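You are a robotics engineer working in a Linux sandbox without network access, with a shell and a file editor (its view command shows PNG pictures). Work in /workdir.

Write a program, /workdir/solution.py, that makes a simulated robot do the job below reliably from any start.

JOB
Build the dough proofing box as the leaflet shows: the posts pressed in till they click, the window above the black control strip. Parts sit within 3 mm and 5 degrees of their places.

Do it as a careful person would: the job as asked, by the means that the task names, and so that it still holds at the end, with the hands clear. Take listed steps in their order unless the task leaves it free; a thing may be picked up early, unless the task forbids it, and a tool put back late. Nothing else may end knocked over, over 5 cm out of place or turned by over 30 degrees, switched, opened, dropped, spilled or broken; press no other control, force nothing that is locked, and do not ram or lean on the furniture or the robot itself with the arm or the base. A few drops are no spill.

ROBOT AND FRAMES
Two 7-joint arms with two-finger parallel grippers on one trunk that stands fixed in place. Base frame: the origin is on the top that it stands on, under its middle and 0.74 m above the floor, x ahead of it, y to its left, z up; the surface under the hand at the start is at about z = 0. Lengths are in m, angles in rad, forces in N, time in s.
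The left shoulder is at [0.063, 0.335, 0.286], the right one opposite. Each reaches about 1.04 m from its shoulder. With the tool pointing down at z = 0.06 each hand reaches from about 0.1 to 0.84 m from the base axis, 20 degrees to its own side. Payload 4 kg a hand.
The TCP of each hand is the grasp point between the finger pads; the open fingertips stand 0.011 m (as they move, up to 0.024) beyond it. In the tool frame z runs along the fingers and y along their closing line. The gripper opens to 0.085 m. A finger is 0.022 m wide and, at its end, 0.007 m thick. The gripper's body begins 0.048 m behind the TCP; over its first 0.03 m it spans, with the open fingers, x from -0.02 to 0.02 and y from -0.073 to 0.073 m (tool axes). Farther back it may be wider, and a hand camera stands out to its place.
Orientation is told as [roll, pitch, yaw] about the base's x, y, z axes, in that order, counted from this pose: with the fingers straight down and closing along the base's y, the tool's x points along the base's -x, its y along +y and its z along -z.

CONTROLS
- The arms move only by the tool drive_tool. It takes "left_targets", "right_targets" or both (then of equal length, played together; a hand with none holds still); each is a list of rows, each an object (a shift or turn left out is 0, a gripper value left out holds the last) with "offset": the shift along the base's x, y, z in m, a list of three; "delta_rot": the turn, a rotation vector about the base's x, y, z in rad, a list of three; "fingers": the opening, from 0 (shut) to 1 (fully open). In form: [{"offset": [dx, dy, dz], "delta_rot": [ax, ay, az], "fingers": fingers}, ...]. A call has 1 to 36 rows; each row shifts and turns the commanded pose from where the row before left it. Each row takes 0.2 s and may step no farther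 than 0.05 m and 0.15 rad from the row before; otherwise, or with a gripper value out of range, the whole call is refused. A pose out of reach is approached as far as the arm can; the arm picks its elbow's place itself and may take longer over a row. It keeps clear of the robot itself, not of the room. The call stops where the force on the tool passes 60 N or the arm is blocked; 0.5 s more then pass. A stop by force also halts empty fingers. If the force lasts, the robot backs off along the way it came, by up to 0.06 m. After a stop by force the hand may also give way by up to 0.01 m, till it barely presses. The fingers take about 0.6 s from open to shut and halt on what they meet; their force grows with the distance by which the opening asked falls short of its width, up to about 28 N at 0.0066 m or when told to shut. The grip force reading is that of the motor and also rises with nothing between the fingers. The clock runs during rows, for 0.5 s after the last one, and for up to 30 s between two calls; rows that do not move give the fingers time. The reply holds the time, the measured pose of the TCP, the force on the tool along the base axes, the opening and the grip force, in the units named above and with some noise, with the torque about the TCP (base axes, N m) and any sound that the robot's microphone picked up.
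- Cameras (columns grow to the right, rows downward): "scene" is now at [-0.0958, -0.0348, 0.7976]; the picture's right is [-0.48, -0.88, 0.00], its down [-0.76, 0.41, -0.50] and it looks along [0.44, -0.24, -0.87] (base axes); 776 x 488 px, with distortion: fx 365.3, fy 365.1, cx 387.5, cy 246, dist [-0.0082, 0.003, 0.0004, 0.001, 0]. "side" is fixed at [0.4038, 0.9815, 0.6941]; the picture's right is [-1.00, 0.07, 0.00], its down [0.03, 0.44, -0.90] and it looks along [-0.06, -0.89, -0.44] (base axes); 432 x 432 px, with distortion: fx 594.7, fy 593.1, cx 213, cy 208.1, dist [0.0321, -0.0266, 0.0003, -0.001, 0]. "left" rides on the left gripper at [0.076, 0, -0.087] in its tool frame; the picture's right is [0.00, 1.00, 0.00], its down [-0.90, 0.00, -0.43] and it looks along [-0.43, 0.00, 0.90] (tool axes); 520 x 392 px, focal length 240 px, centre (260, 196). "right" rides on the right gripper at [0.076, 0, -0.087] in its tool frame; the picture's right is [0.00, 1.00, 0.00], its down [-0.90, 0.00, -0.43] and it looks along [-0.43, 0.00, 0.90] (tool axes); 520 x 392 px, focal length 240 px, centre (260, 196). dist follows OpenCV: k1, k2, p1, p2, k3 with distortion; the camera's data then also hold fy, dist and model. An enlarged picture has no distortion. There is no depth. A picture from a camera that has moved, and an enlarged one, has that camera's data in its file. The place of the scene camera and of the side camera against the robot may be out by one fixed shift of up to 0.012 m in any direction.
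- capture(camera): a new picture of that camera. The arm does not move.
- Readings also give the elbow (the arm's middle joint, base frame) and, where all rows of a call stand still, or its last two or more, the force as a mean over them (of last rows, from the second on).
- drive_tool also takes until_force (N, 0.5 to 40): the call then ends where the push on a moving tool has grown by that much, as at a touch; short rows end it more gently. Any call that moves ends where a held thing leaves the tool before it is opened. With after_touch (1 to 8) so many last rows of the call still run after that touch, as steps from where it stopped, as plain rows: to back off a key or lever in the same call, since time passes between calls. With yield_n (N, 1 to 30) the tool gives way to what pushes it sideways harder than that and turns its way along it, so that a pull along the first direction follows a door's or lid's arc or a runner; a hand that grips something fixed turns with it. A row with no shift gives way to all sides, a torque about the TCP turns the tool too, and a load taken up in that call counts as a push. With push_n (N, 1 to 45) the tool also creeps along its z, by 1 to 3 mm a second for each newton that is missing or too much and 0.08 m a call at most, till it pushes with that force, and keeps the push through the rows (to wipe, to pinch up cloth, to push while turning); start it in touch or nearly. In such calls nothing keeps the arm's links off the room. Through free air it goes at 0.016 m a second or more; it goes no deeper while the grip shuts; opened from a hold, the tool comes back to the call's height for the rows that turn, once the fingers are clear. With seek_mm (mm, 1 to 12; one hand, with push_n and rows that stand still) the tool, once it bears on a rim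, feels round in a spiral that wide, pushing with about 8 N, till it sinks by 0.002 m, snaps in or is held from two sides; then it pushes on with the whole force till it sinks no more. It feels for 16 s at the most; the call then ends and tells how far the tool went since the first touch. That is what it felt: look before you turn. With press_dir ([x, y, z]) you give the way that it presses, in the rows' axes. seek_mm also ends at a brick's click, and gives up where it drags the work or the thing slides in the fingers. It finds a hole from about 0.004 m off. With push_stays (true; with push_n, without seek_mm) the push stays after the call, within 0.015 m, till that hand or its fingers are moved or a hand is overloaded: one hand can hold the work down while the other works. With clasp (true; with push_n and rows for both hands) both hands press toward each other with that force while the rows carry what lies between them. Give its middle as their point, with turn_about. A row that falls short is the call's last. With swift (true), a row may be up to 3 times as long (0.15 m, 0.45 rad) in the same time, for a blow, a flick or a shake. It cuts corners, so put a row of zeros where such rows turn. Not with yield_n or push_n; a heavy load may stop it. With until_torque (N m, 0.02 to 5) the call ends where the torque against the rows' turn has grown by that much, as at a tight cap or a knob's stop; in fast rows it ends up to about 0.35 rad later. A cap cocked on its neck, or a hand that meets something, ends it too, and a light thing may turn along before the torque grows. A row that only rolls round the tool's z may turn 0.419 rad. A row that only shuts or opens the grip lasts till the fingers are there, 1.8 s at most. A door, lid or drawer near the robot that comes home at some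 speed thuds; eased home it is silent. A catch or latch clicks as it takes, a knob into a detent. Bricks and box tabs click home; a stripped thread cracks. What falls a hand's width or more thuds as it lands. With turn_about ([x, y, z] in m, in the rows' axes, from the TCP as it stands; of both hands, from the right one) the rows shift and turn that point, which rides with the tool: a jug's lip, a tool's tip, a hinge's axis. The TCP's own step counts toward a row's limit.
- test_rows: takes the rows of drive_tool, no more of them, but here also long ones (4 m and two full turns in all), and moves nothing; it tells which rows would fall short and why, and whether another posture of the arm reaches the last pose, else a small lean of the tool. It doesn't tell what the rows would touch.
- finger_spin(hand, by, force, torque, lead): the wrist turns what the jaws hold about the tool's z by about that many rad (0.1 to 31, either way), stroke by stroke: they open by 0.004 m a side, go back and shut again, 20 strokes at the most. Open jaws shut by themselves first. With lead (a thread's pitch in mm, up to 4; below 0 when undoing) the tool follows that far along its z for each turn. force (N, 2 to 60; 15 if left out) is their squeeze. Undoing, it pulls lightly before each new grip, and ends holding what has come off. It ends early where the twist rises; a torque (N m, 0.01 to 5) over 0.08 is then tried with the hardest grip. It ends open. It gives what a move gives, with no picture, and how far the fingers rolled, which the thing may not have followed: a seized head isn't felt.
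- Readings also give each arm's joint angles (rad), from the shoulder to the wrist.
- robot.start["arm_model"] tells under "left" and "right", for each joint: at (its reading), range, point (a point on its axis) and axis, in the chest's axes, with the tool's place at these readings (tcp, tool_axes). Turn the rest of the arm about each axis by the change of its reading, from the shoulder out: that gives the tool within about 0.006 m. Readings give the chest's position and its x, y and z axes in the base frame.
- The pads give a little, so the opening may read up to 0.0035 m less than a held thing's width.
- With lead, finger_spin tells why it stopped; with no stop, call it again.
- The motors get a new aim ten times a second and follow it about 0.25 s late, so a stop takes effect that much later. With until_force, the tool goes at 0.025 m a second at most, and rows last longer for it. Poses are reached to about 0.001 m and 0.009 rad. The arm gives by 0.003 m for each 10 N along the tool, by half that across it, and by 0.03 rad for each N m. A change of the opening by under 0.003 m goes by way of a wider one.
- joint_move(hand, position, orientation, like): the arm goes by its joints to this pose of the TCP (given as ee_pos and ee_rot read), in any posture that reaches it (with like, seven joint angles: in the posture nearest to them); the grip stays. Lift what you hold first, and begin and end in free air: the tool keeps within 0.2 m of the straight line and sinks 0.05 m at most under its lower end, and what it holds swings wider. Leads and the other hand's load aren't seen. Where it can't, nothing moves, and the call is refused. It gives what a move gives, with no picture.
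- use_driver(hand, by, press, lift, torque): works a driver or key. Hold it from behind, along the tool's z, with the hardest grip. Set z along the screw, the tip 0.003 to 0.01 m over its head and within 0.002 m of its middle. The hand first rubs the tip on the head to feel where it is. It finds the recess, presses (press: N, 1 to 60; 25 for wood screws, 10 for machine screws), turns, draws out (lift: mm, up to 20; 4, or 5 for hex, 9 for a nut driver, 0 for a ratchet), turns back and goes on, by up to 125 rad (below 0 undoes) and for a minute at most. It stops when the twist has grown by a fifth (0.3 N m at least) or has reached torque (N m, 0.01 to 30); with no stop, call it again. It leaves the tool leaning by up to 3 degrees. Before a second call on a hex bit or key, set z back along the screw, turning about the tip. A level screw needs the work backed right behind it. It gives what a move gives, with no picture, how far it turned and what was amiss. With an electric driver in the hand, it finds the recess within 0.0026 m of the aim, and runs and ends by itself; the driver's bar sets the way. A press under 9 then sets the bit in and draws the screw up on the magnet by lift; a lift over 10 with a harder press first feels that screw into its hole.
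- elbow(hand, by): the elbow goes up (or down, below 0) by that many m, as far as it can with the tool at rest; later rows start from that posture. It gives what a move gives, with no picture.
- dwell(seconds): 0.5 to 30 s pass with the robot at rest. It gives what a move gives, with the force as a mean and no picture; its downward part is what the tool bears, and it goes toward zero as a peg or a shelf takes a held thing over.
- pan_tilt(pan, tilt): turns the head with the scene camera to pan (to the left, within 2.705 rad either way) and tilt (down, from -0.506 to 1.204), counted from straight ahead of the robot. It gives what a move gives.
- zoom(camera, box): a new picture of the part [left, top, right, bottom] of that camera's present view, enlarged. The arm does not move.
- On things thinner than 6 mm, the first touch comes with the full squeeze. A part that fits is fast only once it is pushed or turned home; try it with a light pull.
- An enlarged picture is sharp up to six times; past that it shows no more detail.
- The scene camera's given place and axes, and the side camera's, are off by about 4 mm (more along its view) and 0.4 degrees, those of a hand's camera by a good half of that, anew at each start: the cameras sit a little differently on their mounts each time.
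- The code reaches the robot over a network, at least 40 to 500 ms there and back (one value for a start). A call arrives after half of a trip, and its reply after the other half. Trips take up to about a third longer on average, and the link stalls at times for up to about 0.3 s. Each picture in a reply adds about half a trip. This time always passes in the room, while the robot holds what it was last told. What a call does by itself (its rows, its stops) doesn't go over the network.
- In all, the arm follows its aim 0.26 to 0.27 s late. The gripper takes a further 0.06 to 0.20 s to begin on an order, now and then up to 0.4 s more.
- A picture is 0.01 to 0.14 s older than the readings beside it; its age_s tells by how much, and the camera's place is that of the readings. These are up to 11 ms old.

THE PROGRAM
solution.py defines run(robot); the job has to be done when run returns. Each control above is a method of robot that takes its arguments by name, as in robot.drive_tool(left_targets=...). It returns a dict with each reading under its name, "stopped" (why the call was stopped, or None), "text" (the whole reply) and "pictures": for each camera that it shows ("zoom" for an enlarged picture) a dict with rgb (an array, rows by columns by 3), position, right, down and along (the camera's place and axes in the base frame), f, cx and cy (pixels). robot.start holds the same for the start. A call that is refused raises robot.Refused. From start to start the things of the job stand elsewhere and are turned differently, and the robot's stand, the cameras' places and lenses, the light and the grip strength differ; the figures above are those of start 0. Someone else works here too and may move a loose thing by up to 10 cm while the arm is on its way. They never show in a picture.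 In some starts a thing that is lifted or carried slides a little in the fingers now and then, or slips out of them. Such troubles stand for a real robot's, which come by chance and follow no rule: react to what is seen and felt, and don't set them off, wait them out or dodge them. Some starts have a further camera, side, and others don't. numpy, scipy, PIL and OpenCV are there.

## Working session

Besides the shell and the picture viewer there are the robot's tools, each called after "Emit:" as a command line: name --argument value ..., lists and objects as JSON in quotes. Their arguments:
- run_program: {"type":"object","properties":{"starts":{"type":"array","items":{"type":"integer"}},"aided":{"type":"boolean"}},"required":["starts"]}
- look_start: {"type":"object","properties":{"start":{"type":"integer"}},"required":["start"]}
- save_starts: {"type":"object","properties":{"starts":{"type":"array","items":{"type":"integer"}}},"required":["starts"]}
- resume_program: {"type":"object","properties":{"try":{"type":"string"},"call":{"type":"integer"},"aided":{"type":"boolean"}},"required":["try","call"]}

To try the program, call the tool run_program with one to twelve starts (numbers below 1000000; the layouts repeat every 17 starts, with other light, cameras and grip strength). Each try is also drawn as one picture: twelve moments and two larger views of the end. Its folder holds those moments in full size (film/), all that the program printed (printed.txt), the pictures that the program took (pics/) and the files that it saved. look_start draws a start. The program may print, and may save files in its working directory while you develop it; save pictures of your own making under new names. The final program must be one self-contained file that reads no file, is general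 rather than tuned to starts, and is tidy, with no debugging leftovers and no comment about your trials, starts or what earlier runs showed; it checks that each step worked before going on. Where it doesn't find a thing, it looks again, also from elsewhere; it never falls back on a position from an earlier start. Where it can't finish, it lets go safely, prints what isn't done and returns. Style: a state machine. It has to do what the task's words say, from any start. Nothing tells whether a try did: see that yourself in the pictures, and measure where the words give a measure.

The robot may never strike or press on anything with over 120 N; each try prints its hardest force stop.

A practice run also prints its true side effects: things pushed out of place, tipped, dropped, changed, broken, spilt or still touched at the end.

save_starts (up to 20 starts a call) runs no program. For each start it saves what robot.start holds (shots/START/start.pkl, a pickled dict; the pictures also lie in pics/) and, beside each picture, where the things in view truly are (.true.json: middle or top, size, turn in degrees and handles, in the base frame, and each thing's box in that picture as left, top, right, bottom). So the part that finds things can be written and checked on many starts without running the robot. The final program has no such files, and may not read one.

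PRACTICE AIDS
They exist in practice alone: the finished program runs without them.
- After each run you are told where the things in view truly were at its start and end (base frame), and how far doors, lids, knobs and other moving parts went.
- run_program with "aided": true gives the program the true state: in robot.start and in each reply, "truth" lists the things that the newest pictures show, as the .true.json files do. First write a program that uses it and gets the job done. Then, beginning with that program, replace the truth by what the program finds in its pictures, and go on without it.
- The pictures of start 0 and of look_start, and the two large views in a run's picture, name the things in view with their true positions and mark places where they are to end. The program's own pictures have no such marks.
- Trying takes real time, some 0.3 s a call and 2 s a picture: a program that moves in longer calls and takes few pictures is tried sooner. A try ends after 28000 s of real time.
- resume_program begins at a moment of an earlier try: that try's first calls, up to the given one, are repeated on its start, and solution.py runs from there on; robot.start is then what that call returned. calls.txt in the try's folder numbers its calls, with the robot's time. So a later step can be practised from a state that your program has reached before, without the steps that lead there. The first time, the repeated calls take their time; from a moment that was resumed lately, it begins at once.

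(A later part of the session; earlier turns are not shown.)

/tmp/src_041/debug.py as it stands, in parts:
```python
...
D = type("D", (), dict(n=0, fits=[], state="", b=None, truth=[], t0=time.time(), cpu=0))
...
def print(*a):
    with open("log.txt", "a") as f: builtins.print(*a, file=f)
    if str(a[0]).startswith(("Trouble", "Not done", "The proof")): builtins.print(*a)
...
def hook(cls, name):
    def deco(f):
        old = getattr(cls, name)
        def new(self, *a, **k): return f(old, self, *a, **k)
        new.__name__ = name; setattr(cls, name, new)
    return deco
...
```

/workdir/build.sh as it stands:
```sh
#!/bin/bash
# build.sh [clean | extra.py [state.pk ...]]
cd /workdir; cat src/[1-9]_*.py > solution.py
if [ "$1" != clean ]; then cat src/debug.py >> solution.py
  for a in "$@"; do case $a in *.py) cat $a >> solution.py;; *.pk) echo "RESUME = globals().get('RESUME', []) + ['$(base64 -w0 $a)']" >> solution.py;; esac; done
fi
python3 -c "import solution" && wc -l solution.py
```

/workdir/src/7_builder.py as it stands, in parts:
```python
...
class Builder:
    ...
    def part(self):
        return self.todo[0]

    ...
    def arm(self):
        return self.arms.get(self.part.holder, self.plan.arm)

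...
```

```bash
cd /workdir && cat src/3_things.py
```

```text
# ---------------------------------------------------------------- the things, and how they look

BASE_SIZE = (0.2242, 0.1742, 0.039)
BASE_TOP = 0.034
SOCKET_X, SOCKET_Y, SOCKET_HALF, SOCKET_FLOOR = 0.095, 0.070, 0.0103, 0.014
STRIP_Y = -0.0795
POST_SIZE, POST_CORE, POST_FOOT = (0.0197, 0.0197, 0.135), 0.0043, 0.02
POST_TOP = SOCKET_FLOOR + POST_SIZE[2]
PANEL_HEIGHT, PANEL_THICKNESS, LONG_PANEL, SHORT_PANEL = 0.1145, 0.004, 0.179, 0.129
PAN_SIZE, PAN_ROUNDING = (0.095, 0.056, 0.016), 0.009
RACK_SIZE = (0.152, 0.106, 0.030)
SLATS, SLAT_HALF, SLAT_FOOT = (-0.047, -0.0157, 0.0157, 0.047), 0.006, 0.021
LID_SIZE = (0.223, 0.173, 0.038)
LID_PLUG, LID_TOP = 0.008, 0.0108
POST_STAND_SIZE = (0.21, 0.0593, 0.026)
PANEL_STAND_SIZE = (0.14, 0.164, 0.03)
SLOT_FLOOR, RIB_SIZE, RIBS_SIZE = 0.008, (0.104, 0.018, 0.03), (0.104, 0.144, 0.03)
POST_SLOTS = (-0.0825, -0.0275, 0.0275, 0.0825)
PANEL_SLOTS = (-0.063, -0.021, 0.021, 0.063)
LEAFLET_WIDTH, LEAFLET_LENGTH, LEAFLET_SLOPE = 0.42, 0.3, 1.085
TABLE_DEPTH, TABLE_TOP = 0.8, Box(frame(z=-0.5), np.array([3, 3, 0.5]))
SIDES = np.array([(1, 0, 0), (-1, 0, 0), (0, 1, 0), (0, -1, 0)])


def table_cues(margin):
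    """The table's right, back and front edges, counted from its back right corner."""
    right = grid(np.linspace(-0.76, -0.04, 20), 0, 0)
    back = grid(0, np.linspace(0.04, 1.3, 25), 0)
    front = back - [TABLE_DEPTH, 0, 0]
    return [Cue(WARM, 0.2, points + np.multiply(inward, margin), points - np.multiply(inward, margin))
            for points, inward in ((right, (0, 1, 0)), (back, (-1, 0, 0)), (front, (1, 0, 0)))]


def leaflet_board(pose):
    """The frame of a leaflet's sloping board: x across it, y up it."""
    return pose @ rigid((0, 0, 0), (LEAFLET_SLOPE, 0, 0))


def leaflet_cues(margin):
    board = leaflet_board(np.eye(4))

    def foot(offset):
        return apply(board, grid(spread(0.19, 12), -offset, 0))

    def sides(offset, low, high):
        return apply(board, grid(both(LEAFLET_WIDTH / 2 + offset), np.linspace(low, high, 6), 0))

    def head(offset):
        return apply(board, grid(spread(0.19, 8), LEAFLET_LENGTH + offset, 0))

    return [Cue(COOL, 0.35, foot(-margin), foot(margin)),
            Cue(BLUE, 0.4, sides(-margin, 0.015, 0.13), sides(margin, 0.015, 0.13)),
            Cue(BLUE, 0.15, np.concatenate([sides(-margin, 0.15, 0.28), head(-margin)]),
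                np.concatenate([sides(margin, 0.15, 0.28), head(margin)]))]


def base_cues(margin):
    sockets = grid(both(SOCKET_X), both(SOCKET_Y), BASE_TOP)
    beside = np.concatenate([sockets * [1, 0.6, 1], sockets * [0.65, 1, 1]])
    return [Cue(COOL, 0.35, *outline(BASE_SIZE[0] / 2, BASE_SIZE[1] / 2, (0, BASE_TOP), margin)),
            Cue(LIGHT, 0.35, beside, np.tile(sockets, (2, 1)))]


def corner_cues(margin):
    """The tops of the four posts on the base, and the slats of the rack between them."""
    tops = grid(both(SOCKET_X), both(SOCKET_Y), POST_TOP)
    blocks = (tops[:, None] + grid(both(1), both(1), 0) * max(0.0085 - margin, 0.002)).reshape(-1, 3)
    slats, ends = grid(spread(0.05, 5), SLATS, BASE_TOP + RACK_SIZE[2]), grid(both(1), SLATS, BASE_TOP + RACK_SIZE[2])
    return [Cue(GREEN, 0.15, blocks, stacked(blocks, grid(both(0.025), both(0.025), 0))),
            Cue(WARM, 0.3, *[stacked(slats, grid(0, both(aside), 0)) for aside in (max(SLAT_HALF - margin, 0), 0.0157)]),
            Cue(WARM, 0.3, ends * [RACK_SIZE[0] / 2 - margin, 1, 1], ends * [RACK_SIZE[0] / 2 + margin, 1, 1])]


def strip_cues():
    strip = grid(spread(0.06, 9), (STRIP_Y - BASE_SIZE[1] / 2) / 2, BASE_TOP)
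    return [Cue(LIGHT, 1.0, strip * [1, -1, 1], strip)]


def lid_cues(margin):
    around = grid(both(0.035), both(0.035), LID_TOP)
    knob = grid(both(0.005), both(0.005), LID_SIZE[2] - 0.004)
    return [Cue(COOL, 0.35, *outline(LID_SIZE[0] / 2, LID_SIZE[1] / 2, LID_TOP, margin)),
            Cue(GREEN, 0.25, knob, around)]


def pan_cues(margin):
    inner, outer = outline(PAN_SIZE[0] / 2, PAN_SIZE[1] / 2, (0.004, PAN_SIZE[2]), margin)
    return [Cue(COOL, 0.35, inner[side], outer[side]) for side in (slice(0, 14, 2), slice(1, 14, 2), slice(14, 24))]


def rack_cues(margin):
    along, top = spread(0.05, 5), RACK_SIZE[2]
    slats = grid(along, SLATS, top)
    ends = grid(both(1), SLATS, 1)
    half = RACK_SIZE[0] / 2
    return [Cue(LIGHT, 0.35, slats, slats + [0, 0.0157, 0]), Cue(LIGHT, 0.35, slats, slats - [0, 0.0157, 0]),
            Cue(LIGHT, 0.35, ends * [half - margin, 1, top], stacked(ends * [half + margin, 1, top], grid(0, 0, (0, -top)))),
            Cue(YELLOW, 0.06, slats, slats * [1, 0, 0] + np.sign(slats) * [0, 0.09, 0])]


def post_stand_cues(slots):
    """The stand with posts in these slots."""
    def model(margin):
        posts = grid(slots, 0, np.linspace(0.04, 0.135, 6))
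        half = np.array(POST_STAND_SIZE) / 2
        return [Cue(GREEN, 0.35, posts, stacked(posts, [(0.0275, 0, 0), (-0.0275, 0, 0), (0, 0.03, 0), (0, -0.03, 0)])),
                Cue(LIGHT, 0.25, *outline(half[0], half[1], POST_STAND_SIZE[2], margin))]
    return model


def panel_stand_cues(panels):
    """The stand with white panels, given as (slot, length), in it."""
    def model(margin):
        top = SLOT_FLOOR + PANEL_HEIGHT
        cues = [Cue(LIGHT, 0.15, *outline(PANEL_STAND_SIZE[0] / 2, PANEL_STAND_SIZE[1] / 2, SLOT_FLOOR, margin))]
        for slot, length in panels:
            rim = grid(spread(length / 2 - margin, 8), slot, top)
            face = grid(both(length / 2 - margin), slot, np.linspace(0.07, top - 0.005, 3))
            cues.append(Cue(BLUE, 0.15, np.concatenate([rim, rim, face]),
                            np.concatenate([rim + [0, 0.013, 0], rim - [0, 0.013, 0],
                                            face + np.sign(face) * [2 * margin, 0, 0]])))
        return cues
    return model


def upper(outward):
    return outward[2] > 0


def top_edges(size, tint, trim=0.004, radius=0.0):
    """The upper edges that outline a block of this size."""
    high = np.array(size) * [0.5, 0.5, 1]
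    return lambda eye: silhouette(high * [-1, -1, 0], high, eye, tint, trim, radius, keep=upper)


def base_edges(eye):
    """The base's upper outline, the black strip's inner edge and the near rims of the sockets."""
    high = np.array([BASE_SIZE[0] / 2, BASE_SIZE[1] / 2, BASE_TOP])
    edges = silhouette(high * [-1, -1, 0], high, eye, BLUE, 0.006, 0.003, keep=lambda out: out[2] > 0 and out[1] >= 0)
    edges.append(edge((-0.07, STRIP_Y, BASE_TOP), (0.07, STRIP_Y, BASE_TOP), (0, -1, 0), LIGHT))
    for socket in grid(both(SOCKET_X), both(SOCKET_Y), BASE_TOP):
        for side in SIDES:
            if (eye - socket) @ side > SOCKET_HALF:
                middle, along = socket + SOCKET_HALF * side, 0.008 * np.cross(side, (0, 0, 1))
                edges.append(edge(middle - along, middle + along, -side, LIGHT, spacing=0.003))
    return edges


def rack_edges(eye):
    half, top = RACK_SIZE[0] / 2, RACK_SIZE[2]
    return [line for y in SLATS
            for line in silhouette((-half, y - SLAT_HALF, SLAT_FOOT), (half, y + SLAT_HALF, top), eye,
                                   (0.7, 0.5, -1.2), spacing=0.0027, keep=lambda out: out[2] > 0 or out[1] == 0)]


def post_edges(eye, buried=0.0):
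    """A post's sides, and the corner blocks and the core at its top. Of one in a hand also the near face's two ends."""
    half, top, tint = POST_SIZE[0] / 2, POST_SIZE[2], (-1, 0, 0)
    edges = silhouette((-half, -half, buried), (half, half, top), eye, tint, spacing=0.004, keep=lambda out: out[2] == 0)
    for side in SIDES:
        along, up, spans = np.cross(side, (0, 0, 1)), np.array([0, 0, top]), []
        blocks = [(half * side + up, *span) for span in ((-0.009, -0.0055), (0.0055, 0.009))]
        core = [(POST_CORE * side + up, -0.003, 0.003)]
        if eye @ side < half:
            spans = [(*span, tint) for span in blocks + core * bool(eye @ side < -0.02)]
        elif eye @ side > 0.02 and not buried:
            spans = [(*span, (0, 0, 0)) for span in blocks + core] + [(0.0094 * side, -0.008, 0.008, tint)]
            groove_end = half * side + [0, 0, POST_FOOT]
            edges.append(edge(groove_end - 0.002 * along, groove_end + 0.002 * along, (0, 0, 1), (1, 1, 1), spacing=0.0007))
        edges += [edge(middle + first * along, middle + last * along, side, change, spacing=0.001)
                  for middle, first, last, change in spans]
    return edges


def pan_edges(eye):
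    """The pan's rounded rim: its outer edge, or its inner one where the eye sees the wall from outside."""
    straight = np.array([*(np.array(PAN_SIZE[:2]) / 2 - PAN_ROUNDING), 0])
    edges = []
    for angle in np.radians(np.arange(0, 360, 30)):
        side, along = np.round(frame(yaw=angle)[:3, :2].T, 6)
        middle = straight * np.sign(side) + PAN_ROUNDING * side + [0, 0, PAN_SIZE[2] - 0.0003]
        inner = (eye - middle) @ side > 0
        middle -= (0.0016 if inner else 0.0008) * side
        reach = along * (0.002 if along[:2].all() else np.abs(along) @ straight)
        edges.append(edge(middle - reach, middle + reach, side, (0, -inner.astype(int), 0), spacing=0.003))
    return edges


def lid_edges(eye):
    high = np.array([LID_SIZE[0] / 2, LID_SIZE[1] / 2, LID_TOP])
    return silhouette((-high[0], -high[1], LID_PLUG), high, eye, BLUE, 0.004)


def panel_edges(length):
    """A panel's outline and the two ends of its top."""
    high = np.array([length / 2, PANEL_THICKNESS / 2, PANEL_HEIGHT])
    ends = [edge(high * [side, -0.3, 1], high * [side, 0.3, 1], (side, 0, 0), spacing=0.0001) for side in both(1)]
    return lambda eye: ends + silhouette(high * [-1, -1, 0], high, eye, (0, 0, 0), trim=0.005, spacing=0.003)


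def loose_post_edges(eye):
    """A post seen from any side: its outline, and its grooves, which end above its foot."""
    half, top = POST_SIZE[0] / 2, POST_SIZE[2]
    edges = silhouette((-half, -half, 0), (half, half, top), eye, (0, 0, 0), spacing=0.002)
    for side in SIDES[SIDES @ unit(eye - [0, 0, top / 2]) > 0.4]:
        across, foot = 0.003 * np.cross(side, (0, 0, 1)), half * side + [0, 0, POST_FOOT]
        edges.append(edge(foot - across, foot + across, (0, 0, 1), spacing=0.001))
        edges += [edge(foot + rim, foot + rim + [0, 0, top - POST_FOOT], unit(rim), spacing=0.004) for rim in both(across)]
    return edges


def rectangle(half):
    """The sides of the rectangle between the two half sizes that aren't zero."""
    wires = np.unique(wire_frame(Box(np.eye(4), np.array(half))), axis=0)
    return wires[lengths(wires) > 0]


def groove_contrast(views, pose):
    """How plainly the views show grooves near the top of a post in this pose."""
    patch = grid(spread(0.006, 7), POST_SIZE[1] / 2, POST_SIZE[2] - np.linspace(0.004, POST_FOOT - 0.005, 5))
    contrasts = []
    for view in views:
        image = view.layer(LIGHT, 0)
        for face in pose @ frame(yaw=POST.turns):
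            points = apply(face, patch)
            if unit(view.eye - points.mean(0)) @ face[:3, 1] > 0.3:
                contrasts.append(np.ptp(sample(image, view.project(points)).reshape(7, 5).mean(1)))
    return np.median([contrast for contrast in contrasts if np.isfinite(contrast)] or [0])


def plate_shape(size, height):
    wires = rectangle((size[0] / 2, size[1] / 2, 0)) + [0, 0, height]
    return Shape(wires, grid(both(size[0] / 4), both(size[1] / 4), height), COOL, 0.3)


def panel_shape(length):
    wires = rectangle((length / 2, 0, PANEL_HEIGHT / 2)) + [0, 0, PANEL_HEIGHT / 2]
    return Shape(wires, grid(spread(0.35 * length, 3), 0, (0.02, 0.057, 0.095)), COOL, 0.3)


POST_SHAPE = Shape(wire_frame(block(np.eye(4), POST_SIZE)), grid(0, 0, np.linspace(0.01, 0.125, 6)), GREEN, 0.65)
RACK_SHAPE = Shape(np.concatenate([rectangle((RACK_SIZE[0] / 2, SLAT_HALF, 0)) + [0, y, RACK_SIZE[2]] for y in SLATS]),
                   grid(both(0.04), SLATS, RACK_SIZE[2]), LIGHT, 0.5)


@dataclass(frozen=True, eq=False)
class Kind:
    """How a kind of part looks, and how it is gripped and seated. Heights are those of the part's foot."""
    size: tuple
    edges: object
    shape: Shape
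    grip_height: float          # of the TCP above the foot
    width: float                # opening that holds it
    gape: float                 # opening that passes over it
    headings: int               # evenly spaced turns of the hand that can grip it
    symmetry: int               # evenly spaced turns at which it fits its seat
    offsets: tuple              # where along it the fingers may grip
    look_height: float          # how far above the grip the hand stands to see it whole
    entry: float                # height over the table at which it starts to enter its seat
    slack: float                # how far above its seat a touch may stop it once it has entered
    push: float                 # the force that takes it over the lead-in of its seat

    @property
    def turns(self):
        return np.arange(self.symmetry) * 2 * np.pi / self.symmetry

    @property
    def centre(self):
        return frame(z=self.size[2] / 2)

    @property
    def upended(self):
        return self.centre @ frame(pitch=np.pi) @ inverse(self.centre)

    @property
    def flips(self):
        """The ways up in which it is the same."""
        return np.array([np.eye(4), self.upended] if self in PANELS else [np.eye(4)])

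    @property
    def rise(self):
        """How far above a grip the hand has to be able to stand."""
        return max(self.entry + 0.03, self.look_height) + 0.01

    @property
    def slender(self):
        """Whether it may fall over, and may be passed from hand to hand."""
        return self is POST or self in PANELS

    def laid_flat(self, pose):
        """The nearest pose in which it lies on the table with its thinnest way up."""
        middle = pose @ self.centre
        axis = np.argmax((np.abs(middle[2, :3]) + 1) * np.isclose(self.size, min(self.size)))
        up = middle[:3, axis] * np.copysign(1, middle[2, axis])
        turn = unit(np.cross(up, (0, 0, 1))) * np.arccos(min(up[2], 1))
        return rigid((*middle[:2, 3], min(self.size) / 2), turn) @ frame(*-middle[:3, 3]) @ pose


PAN = Kind(PAN_SIZE, pan_edges, plate_shape(PAN_SIZE, PAN_SIZE[2]),
           0.022, 0.056, 0.078, 2, 2, (0, -0.02, 0.02), 0.12, 0.039, 0.012, 4)
RACK = Kind(RACK_SIZE, rack_edges, RACK_SHAPE, 0.039, 0.0435, 0.050, 2, 2, (0, -0.02, 0.02), 0.15, 0.039, 0.008, 4)
POST = Kind(POST_SIZE, post_edges, POST_SHAPE, 0.125, 0.02, 0.04, 4, 4, (0,), 0.12, BASE_TOP, 0.013, 9)
LONG, SHORT = (Kind((length, PANEL_THICKNESS, PANEL_HEIGHT), panel_edges(length), panel_shape(length),
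                    0.106, PANEL_THICKNESS, 0.032, 2, 2, (0, -0.015, 0.015), 0.13, POST_TOP, 0.033, 6)
               for length in (LONG_PANEL, SHORT_PANEL))
LID = Kind(LID_SIZE, lid_edges, plate_shape(LID_SIZE, LID_TOP), 0.040, 0.029, 0.064, 12, 2, (0,), 0.2, POST_TOP, 0.004, 5)
PANELS = (LONG, SHORT)
LID_SEAT = POST_TOP - LID_PLUG


@dataclass(eq=False)
class Part:
    """A part lies at `offset` in the frame of its `holder`: itself, a stand, the base or a hand."""
    name: str
    kind: Kind
    seats: list
    holder: str
    offset: np.ndarray
    grip: np.ndarray = None     # the pose in its frame at which a hand took it
    astray: bool = False        # it has lain, or been jolted, otherwise than it was set out


def solid(kind, pose):
    """The boxes that closely enclose a part."""
    sizes = [(*LID_SIZE[:2], LID_TOP), (LID.width, LID.width, LID_SIZE[2])] if kind is LID else [kind.size]
    return [block(pose, size) for size in sizes]


def parts_in_order():
    """The parts in the order of the leaflet's steps, each with the seats that suit it in the base's frame."""
    def loose(name, kind, height):
        return Part(name, kind, [frame(z=height)], name, np.eye(4))

    def panel(name, kind, slot, *seats):
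        return Part(name, kind, [frame(x, y, BASE_TOP, yaw) for x, y, yaw in seats],
                    "panel stand", frame(0, PANEL_SLOTS[slot], SLOT_FLOOR))

    sockets = list(frame(*grid(both(SOCKET_X), both(SOCKET_Y), SOCKET_FLOOR).T))
    sides = [(x, 0, np.pi / 2) for x in both(SOCKET_X)]
    return [loose("pan", PAN, BASE_TOP), loose("rack", RACK, BASE_TOP),
            *[Part(f"post {number}", POST, sockets, "post stand", frame(x, 0, SLOT_FLOOR))
              for number, x in enumerate(POST_SLOTS[::-1], 1)],
            panel("back panel", LONG, 3, (0, SOCKET_Y, 0)),
            panel("side panel 1", SHORT, 2, *sides), panel("side panel 2", SHORT, 1, *sides),
            panel("window", LONG, 0, (0, -SOCKET_Y, 0)),
            loose("lid", LID, LID_SEAT)]
```

```bash
cd /workdir && cat src/5_world.py
```

```text
# ---------------------------------------------------------------- what is where

STANDS = {"post stand": POST_STAND_SIZE, "panel stand": PANEL_STAND_SIZE}
FREE_LANES = (0.15, 0.18, 0.24)     # how far beyond the stands' middle a hand may go low: as a rule, and if it has to


class Eyes:
    """The cameras, with the corrections found for their mounts."""

    def __init__(self, link, arms):
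        self.link, self.arms = link, arms
        self.whole = dict(link.readings["pictures"])
        self.mounts = {camera: np.zeros(6) for camera in ("scene", *arms)}
        self.taken_from = {side: arm.pose for side, arm in arms.items()}
        self.calibrated = set()

    def view(self, camera, shot, close=False):
        """The picture with the robot's own body hidden; if what matters is close to a hand, only its gripper."""
        boxes = MAST[:1]
        for side, arm in self.arms.items():
            own = side == camera
            boxes = boxes + arm.links()[:2 if own else None] + arm.gripper()[:-1 if own else None]
        return View(shot, self.mounts[camera]).hide(self.arms[camera].gripper()[:-1] if close else boxes)

    def look(self, camera, boxes=(), close=False):
        """A new picture, enlarged on the boxes if any are given."""
        if boxes:
            aim = View(self.whole[camera], self.mounts[camera])
            points = np.concatenate([shell(box, 1) for box in boxes])
            if camera in self.arms:
                points = apply(self.taken_from[camera] @ inverse(self.arms[camera].pose), points)
            size = np.array(aim.hidden.shape[::-1])
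            pixels = np.clip(aim.project(points), 0, size)
            half = size / 2 * max((np.ptp(pixels, axis=0) / size).max(), 1 / 6)
            if half[0] < 0.45 * size[0]:
                middle = np.clip((pixels.min(0) + pixels.max(0)) / 2, half, size - half)
                box = np.round([*(middle - half), *(middle + half)]).astype(int).tolist()
                return self.view(camera, self.link.call("zoom", camera=camera, box=box)["pictures"]["zoom"], close)
        shot = self.link.call("capture", camera=camera)["pictures"][camera]
        if camera == "scene":
            self.whole[camera] = shot
        return self.view(camera, shot, close)

    def glances(self):
        """The head's view as it stands, then turned to either side."""
        yield self.view("scene", self.whole["scene"])
        pan, tilt = self.link.readings["head pan, tilt"]
        for turn in (-0.3, 0.3, 0):
            self.link.call("pan_tilt", pan=pan + turn, tilt=tilt)
            yield self.look("scene")


class World:
    """Where the table, the base, the stands and the parts are, and how to find them in a view."""

    def __init__(self, arms):
        self.arms = arms
        self.parts = parts_in_order()
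        self.where = {}
        self.leaflets = []
        self.free_lane = FREE_LANES[0]

    def pose(self, part):
        return (self.arms[part.holder].pose if part.holder in self.arms else self.where[part.holder]) @ part.offset

    def on(self, holder):
        return [part for part in self.parts if part.holder == holder]

    def boxes(self, thing, pad=0.0):
        """The boxes of a thing that has been found and of the parts on it."""
        size = {"base": BASE_SIZE, **STANDS}.get(thing)
        return ([block(self.where[thing], size, pad)] if size else []) + self.part_boxes(self.on(thing), pad)

    def part_boxes(self, parts, pad=0.0):
        return [block(self.pose(part), part.kind.size, pad) for part in parts
                if part.holder in self.where or part.holder in self.arms]

    def solids(self, skip=None):
        """The things on the table but for one part, closely boxed."""
        sizes = [("base", (*BASE_SIZE[:2], BASE_TOP)), ("post stand", POST_STAND_SIZE),
                 ("panel stand", (*PANEL_STAND_SIZE[:2], SLOT_FLOOR)), ("panel stand", RIBS_SIZE)]
        return [block(self.where[thing], size) for thing, size in sizes] + [
            box for part in self.parts if part is not skip and part.holder in self.where
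            for box in solid(part.kind, self.pose(part))]

    def room(self):
        """The walls, the leaflets and the robot's mast."""
        table = self.where["table"]
        walls = [Box(table @ frame(0.5, 1), np.array([0.5, 3, 3])), Box(table @ frame(0, -0.5), np.array([3, 0.5, 3]))]
        return walls + MAST + self.leaflet_boxes()

    def leaflet_boxes(self):
        return [Box(leaflet_board(pose) @ frame(0, LEAFLET_LENGTH / 2, -0.08),
                    np.array([LEAFLET_WIDTH / 2, LEAFLET_LENGTH / 2, 0.08])) for pose in self.leaflets]

    def unknown(self):
        """The box in which anything may stand: beyond the stands, or all over the table till they are found."""
        known = all(stand in self.where for stand in STANDS)
        edge_y = max(self.where[stand][1, 3] for stand in STANDS) + self.free_lane if known else -2
        return Box(frame(0, edge_y + 2), np.array([2, 2, 0.18 if known else 0.28]))

    def loose(self):
        """All that lies on the table, roughly boxed. Once its posts stand, the base counts as a closed box."""
        closed = [block(self.where["base"], (*BASE_SIZE[:2], POST_TOP))] if self.posts_stand() else []
        return [box for thing in self.where for box in self.boxes(thing)] + closed + [self.unknown()]

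    def posts_stand(self):
        return all(part.holder == "base" for part in self.parts if part.kind is POST)

    def on_table(self, points):
        """Whether the points lie well within the table's front edge."""
        return apply(inverse(self.where["table"]), points)[..., 0] > 0.02 - TABLE_DEPTH

    def table_places(self, step, yaws):
        places = grid(np.arange(0.02 - TABLE_DEPTH, -0.02, step), np.arange(0.03, 1.6, step), 0, yaws)
        places[:, :3] = apply(self.where["table"], places[:, :3])
        return places

    def find_room(self, view):
        """Finds the table's corner between the two walls, and the leaflets that stand on it."""
        corners = grid(np.arange(0.55, 0.9, 0.02), np.arange(-1.5, -0.35, 0.02), 0, spread(0.12, 7))
        self.where["table"], score = search(view, table_cues, corners, 0.02, 0.04)
        places = self.table_places(0.012, spread(0.4, 9) - np.pi / 2)
        places = places[places[:, 0] > self.where["table"][0, 3] - 0.4]
        self.leaflets = []
        for _ in range(2):
            pose, leaflet_score = search(view, leaflet_cues, places, 0.012, 0.1)
            if leaflet_score > 0.45:
                self.leaflets.append(pose)
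                places = places[np.linalg.norm(places[:, :2] - pose[:2, 3], axis=1) > LEAFLET_WIDTH]
        return score > 0.2

    def looks(self, thing):
        """A thing's cues, the steps in place and in turn to search it by, and its edge model."""
        parts = self.on(thing)
        if thing == "base":
            posts = [moved(lambda eye: post_edges(eye, BASE_TOP - SOCKET_FLOOR), part.offset)
                     for part in parts if part.kind is POST]
            return corner_cues if self.posts_stand() else base_cues, 0.008, 0.1, joined(base_edges, *posts)
        if thing == "post stand":
            return post_stand_cues([part.offset[0, 3] for part in parts]), 0.008, 0.1, top_edges(POST_STAND_SIZE, LIGHT)
        if thing == "panel stand":
            white = [(part.offset[1, 3], part.kind.size[0]) for part in parts if part.name != "window"]
            return panel_stand_cues(white), 0.008, 0.1, top_edges((*PANEL_STAND_SIZE[:2], SLOT_FLOOR), LIGHT)
        kind = parts[0].kind
        return *{PAN: (pan_cues, 0.007, 0.2), RACK: (rack_cues, 0.007, 0.1), LID: (lid_cues, 0.01, 0.12)}[kind], kind.edges

    def find(self, thing, view, reach=None):
        """Searches the view for a thing: within reach of where it was, or all over the table."""
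        cues, step, turn, _ = self.looks(thing)
        last = self.where.get(thing)
        if reach:
            offsets = np.arange(-reach, reach + step, step)
            yaws = np.arange(-1, 1, turn / np.pi * 2) * np.pi / 2 if reach > 0.05 else spread(3 * turn, 7)
            places = station(last)[:4] + grid(offsets, offsets, 0, yaws)
        else:
            heading = -np.pi / 2 if last is None else station(last)[3]
            places = self.table_places(step, heading + np.arange(-np.pi / 2, np.pi / 2, turn))
        ignored = self.part_boxes([part for part in self.parts if part.holder in self.arms], 0.003)
        if not reach and (thing in self.where or thing not in STANDS):
            ignored += [box for other in self.where if other not in (thing, "table") for box in self.boxes(other)]
        pose, score = search(view.without(ignored), cues, places, step, turn)
        found = score > (0.35 if reach else 0.55)
        if found:
            self.where[thing] = pose
            if thing == "base":
                self.face_strip(view)
        return found

    def face_strip(self, view):
        """Turns the base's frame round if the view shows the black strip on the other side."""
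        places = station(self.where["base"])[:4] + grid(0, 0, 0, (0, np.pi))
        scores = match(view, strip_cues(), {LIGHT: view.layer(LIGHT, 0)}, places, 0)
        if scores[1] > max(scores[0], 0.3) and not self.on("base"):
            self.where["base"] = frame(*places[1])
        return scores.max() > 0.3

    def screens(self, thing):
        """The boxes that may screen a thing's own edges."""
        ribs = [block(self.where[thing] @ frame(y=slot), RIB_SIZE) for slot in PANEL_SLOTS if thing == "panel stand"]
        own = [part for part in self.on("base") if part.kind is POST and thing == "base"]
        others = [part for part in self.parts if part.name != thing and part not in own]
        return ribs + self.part_boxes(own, -0.002) + self.part_boxes(others, 0.002)

    def measure(self, thing, view, doubt=0.01):
        """Fits a thing's edges in the view, starting from where it is thought to be, give or take the doubt."""
        last = self.where[thing]
        result = fit([view], self.looks(thing)[3], lambda v, _: last @ frame(*v),
                     (doubt, doubt, 0.001 if view.calibrated else 0.005, 6 * doubt),
                     (0.008, 0.005, 0.003, 0.002)[view.calibrated:], self.screens(thing))
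        return result._replace(pose=result.pose @ frame(z=-result.values[2]))

    def track(self, thing, view):
        """Brings a thing's pose up to date from a close view, wherever in it the thing is now."""
        last = self.where[thing]
        fits = [self.measure(thing, view)]
        for reach in (0.025, 0.15):
            if self.find(thing, view, reach):
                fits.append(self.measure(thing, view))
                self.where[thing] = last
            sound = [result for result in fits
                     if result.support > 0.7 and result.weakest > 0.3 and result.count >= (80 if thing == "base" else 15)]
            if any(result.support > 0.8 for result in sound):
                break
        if sound:
            self.where[thing] = max(sound, key=lambda result: result.support * result.count).pose
        return bool(sound)

    def note_shove(self, views):
        """Brings the base's pose up to date if wide views show that it has been shoved."""
        last = self.where["base"]
        if any(self.track("base", view) for view in views) and np.less(gap(last, self.where["base"]), (0.003, 0.025)).all():
            self.where["base"] = last

    def track_held(self, part, view):
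        """Brings up to date how a part sits in the fingers. Tells whether the view shows it there at all."""
        hand, last = self.arms[part.holder].pose, self.pose(part)
        spin = 0.05 if part.kind is LID else 0.005

        def fits(starts, prior, reaches):
            return [fit([view], part.kind.edges, lambda v, _: start @ frame(*v) @ part.offset, prior, reaches)
                    for start in starts]

        prior = (0.003, 0.0003, 0.003, spin, 0.04, 0.005) if part.astray else (0.001, 0.0003, 0.002, spin, 0.005, 0.005)
        rises = np.arange(0.02 if part.astray else 0.004, -0.03, -0.004)
        slid = max(fits(frame(z=rises) @ hand, prior, (0.003, 0.0015, 0.0008)),
                   key=lambda result: result.support + 0.1 * result.weakest - 6 * gap(result.pose, last)[0])
        if slid.support > 0.68 and slid.weakest > 0.25:
            part.offset = inverse(hand) @ slid.pose
            return True
        shifts = frame(z=spread(0.012, 5)) if part.kind is POST else frame(spread(0.06, 13))
        askew = max(fits(hand @ np.concatenate([shifts, frame(pitch=spread(0.5 if part.kind is POST else 1, 21))]),
                         (0.005, 0.001, 0.005, 2 * spin, 0.1, 0.02), (0.008, 0.004, 0.0015, 0.0008)),
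                    key=lambda result: result.count * result.support * result.weakest)
        if askew.support > max(0.7, slid.support) + 0.05 and askew.weakest > 0.5 and askew.count > slid.count:
            part.offset, part.grip = inverse(hand) @ askew.pose, inverse(askew.pose) @ hand
            return True
        return slid.weakest > 0.2

    def slip_of(self, part, view):
        """How far a held panel that faces the camera is from where it is thought to be: along, up and turned."""
        kind, pose = part.kind, self.pose(part)
        pivot, foot = frame(*part.grip[:3, 3]), inverse(kind.centre)
        slips = grid(spread(0.025, 11), 0, spread(0.03, 13) - 0.005, 0, spread(0.7, 29))
        poses = pose @ pivot @ frame(*slips.T) @ inverse(pivot)
        merit = likeness([Sketch(view, self.solids(part), kind.shape)], kind.shape, poses, 0.004)
        best = max((fit([view], kind.edges, lambda v, _: start @ frame(*v) @ foot,
                        (0.004, 0.01, 0.004, 0.01, 0.04, 0.01), (0.006, 0.003, 0.0015))
                    for start in distinct(poses @ kind.centre, merit, slips * [1, 1, 1, 1, 0.08], 0.008, 6)),
                   key=lambda result: result.count)
        sound = best.support > 0.72 and best.count > 80
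        return station(inverse(pose @ kind.centre) @ best.pose @ kind.centre)[::2] if sound else None

    def fit_loose(self, part, views, pose, reaches):
        """Fits a part's edges in the views, free in all six ways, starting from this pose."""
        kind = part.kind
        return fit(views, loose_post_edges if kind is POST else kind.edges,
                   lambda v, _: pose @ kind.centre @ frame(*v) @ inverse(kind.centre),
                   (0.005, 0.005, 0.005, 0.1, 0.1, 0.1), reaches, self.solids(part))

    def plausible(self, part, poses):
        """Which of the poses a part may have come to rest in: over the table, not on a leaflet or where another one is."""
        kind = part.kind
        centres = (poses @ kind.centre)[:, :3, 3]
        good = apply(poses, shell(block(np.eye(4), kind.size), 1))[..., 2].min(1) > (-0.03 if kind is LID else -0.006)
        good &= kind.slender | (tilt(poses) < 1.3)
        for pictured in self.leaflet_boxes():
            good &= distance(pictured, centres) > 0.025
        for other in self.parts:
            if other is not part and (other.kind is kind or {kind, other.kind} == {*PANELS}):
                good &= distance(block(self.pose(other), other.kind.size), centres) > 0.008
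        return good

    def spot(self, part, views):
        """Searches the views for a part in any pose. Gives the likeliest poses, best first."""
        kind, last = part.kind, self.pose(part)
        sketches = [Sketch(view, self.solids(part), kind.shape) for view in views]
        poses = hunches(sketches, kind.shape)
        poses = poses[self.plausible(part, poses)]
        poses = distinct(poses, likeness(sketches, kind.shape, poses, 0.004), (poses @ kind.centre)[:, :3, 3], 0.008, 8)
        sunk = [raised(last, height - last[2, 3]) for height in (SLOT_FLOOR, part.seats[0][2, 3])]
        fits = [self.fit_loose(part, views, pose, (0.006, 0.003, 0.0015)) for pose in (*poses, *sunk)]
        poses, support = (np.array([getattr(result, name) for result in fits]) for name in ("pose", "support"))
        beds = [TABLE_TOP, *self.solids(part), *self.room(), *[arm.links()[0] for arm in self.arms.values()]]
        room = room_left(beds, beads(solid(kind, np.eye(4)), 0.012), poses)
        resting = (room < 0.008) & (room > -0.002 - min(kind.entry - part.seats[0][2, 3], 0.018))
        merit = likeness(sketches, kind.shape, poses, 0.002) * support * resting * self.plausible(part, poses)
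        good = merit > max(0.08, 0.6 * merit.max())
        return distinct(poses[good], merit[good], (poses[good] @ kind.centre)[:, :3, 3], 0.02, 3)

    def confirm(self, part, views, pose):
        """Fits a part in enlarged views, and notes its pose if they bear it out."""
        kind = part.kind
        if kind is POST:
            pose = self.fit_loose(part, views, pose, (0.004, 0.002)).pose
            ends = [groove_contrast(views, end) for end in (pose, pose @ kind.upended)]
            if min(ends) >= 0.25 * max(ends):
                return False
            pose = pose if ends[0] > ends[1] else pose @ kind.upended
        result = self.fit_loose(part, views, pose, (0.004, 0.002, 0.001))
        good = result.support > 0.55 and result.count > 100
        if good:
            self.set_loose(part, result.pose)
        return good

    def set_loose(self, part, pose):
        """Notes that a part lies by itself in this pose."""
        flat = part.kind.laid_flat(pose)
        shift, turn = gap(pose @ part.kind.centre, flat @ part.kind.centre)
        level = shift < 0.0025 and turn < 0.05
        self.where[part.name] = flat if level else pose
        part.holder, part.offset, part.astray = part.name, np.eye(4), part.kind.slender or not level

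    def free_seats(self, part):
        """The poses in the base's frame in which the part may end."""
        taken = [other.offset for other in self.on("base") if other.kind is part.kind and other is not part]
        return np.array([seat @ frame(yaw=turn) for seat in part.seats for turn in part.kind.turns
                         if all(gap(seat, other)[0] > 0.02 for other in taken)])

    def seat_under(self, part):
        """The free seat on which a loose part sits, or None."""
        poses = inverse(self.where["base"]) @ self.pose(part) @ part.kind.flips
        poses[:, 2, 3] = np.maximum(poses[:, 2, 3], part.seats[0][2, 3])
        seats = [seat for seat in self.free_seats(part) for pose in poses if np.less(gap(seat, pose), (0.003, 0.07)).all()]
        return seats[0] if seats else None
```

```bash
cd /workdir && cat > tmp/inj4.py <<'E'

LIMIT = 950
DROPS = None
@hook(Link, "call")
def _(old, self, control, **a):
    global DROPS, RNG, OFF, WEAK
    if DROPS is None:
        RNG = np.random.default_rng(int(np.asarray(self.robot.start["pictures"]["scene"]["rgb"]).sum()) % 99991 if self.robot.start.get("pictures") else 1)
        order = list(RNG.permutation(["post 1", "post 2", "post 3", "post 4"]))
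        DROPS = [order[0], RNG.choice(["back panel", "side panel 1", "side panel 2", "window", "pan", "rack", "lid"])]
        OFF = {order[1]: RNG.uniform(0.002, 0.005) * np.array([np.cos(t := RNG.uniform(0, 6.28)), np.sin(t)])}
        WEAK = order[2]
        print("PLAN", DROPS, OFF, WEAK)
    b = D.b
    if control == "drive_tool" and D.state == "seat" and b.part.name == WEAK and "until_force" in a:
        a["until_force"] = 3.0
    if control == "drive_tool" and D.state == "carry" and b.part.name in DROPS and b.arm.side + "_targets" in a:
        key = b.arm.side + "_targets"; rows = a[key]
        if len(rows) > 6:
            DROPS.remove(b.part.name); k = int(1 + RNG.uniform() ** 1.5 * (len(rows) - 2))
            print("INJECT", b.part.name, k, "of", len(rows))
            rows = [dict(r) for r in rows[:k + 4]]; rows[k]["fingers"] = min(1.0, b.part.kind.width / 0.085 + 0.35)
            old(self, control, **{key: rows + [{}] * (len(rows) < 36)})
            r = old(self, control, **{key: [{"fingers": 0.0}]}); r["stopped"] = "injected"
            return r
    return old(self, control, **a)

def _off(b, name):
    if name == "align" and b.part.name in OFF:
        b.nudge = OFF.pop(b.part.name); print("INJECT aim", b.nudge * 1e3)
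BEFORE = [_off]
E
./build.sh tmp/inj4.py
```

```text
2636 solution.py
```

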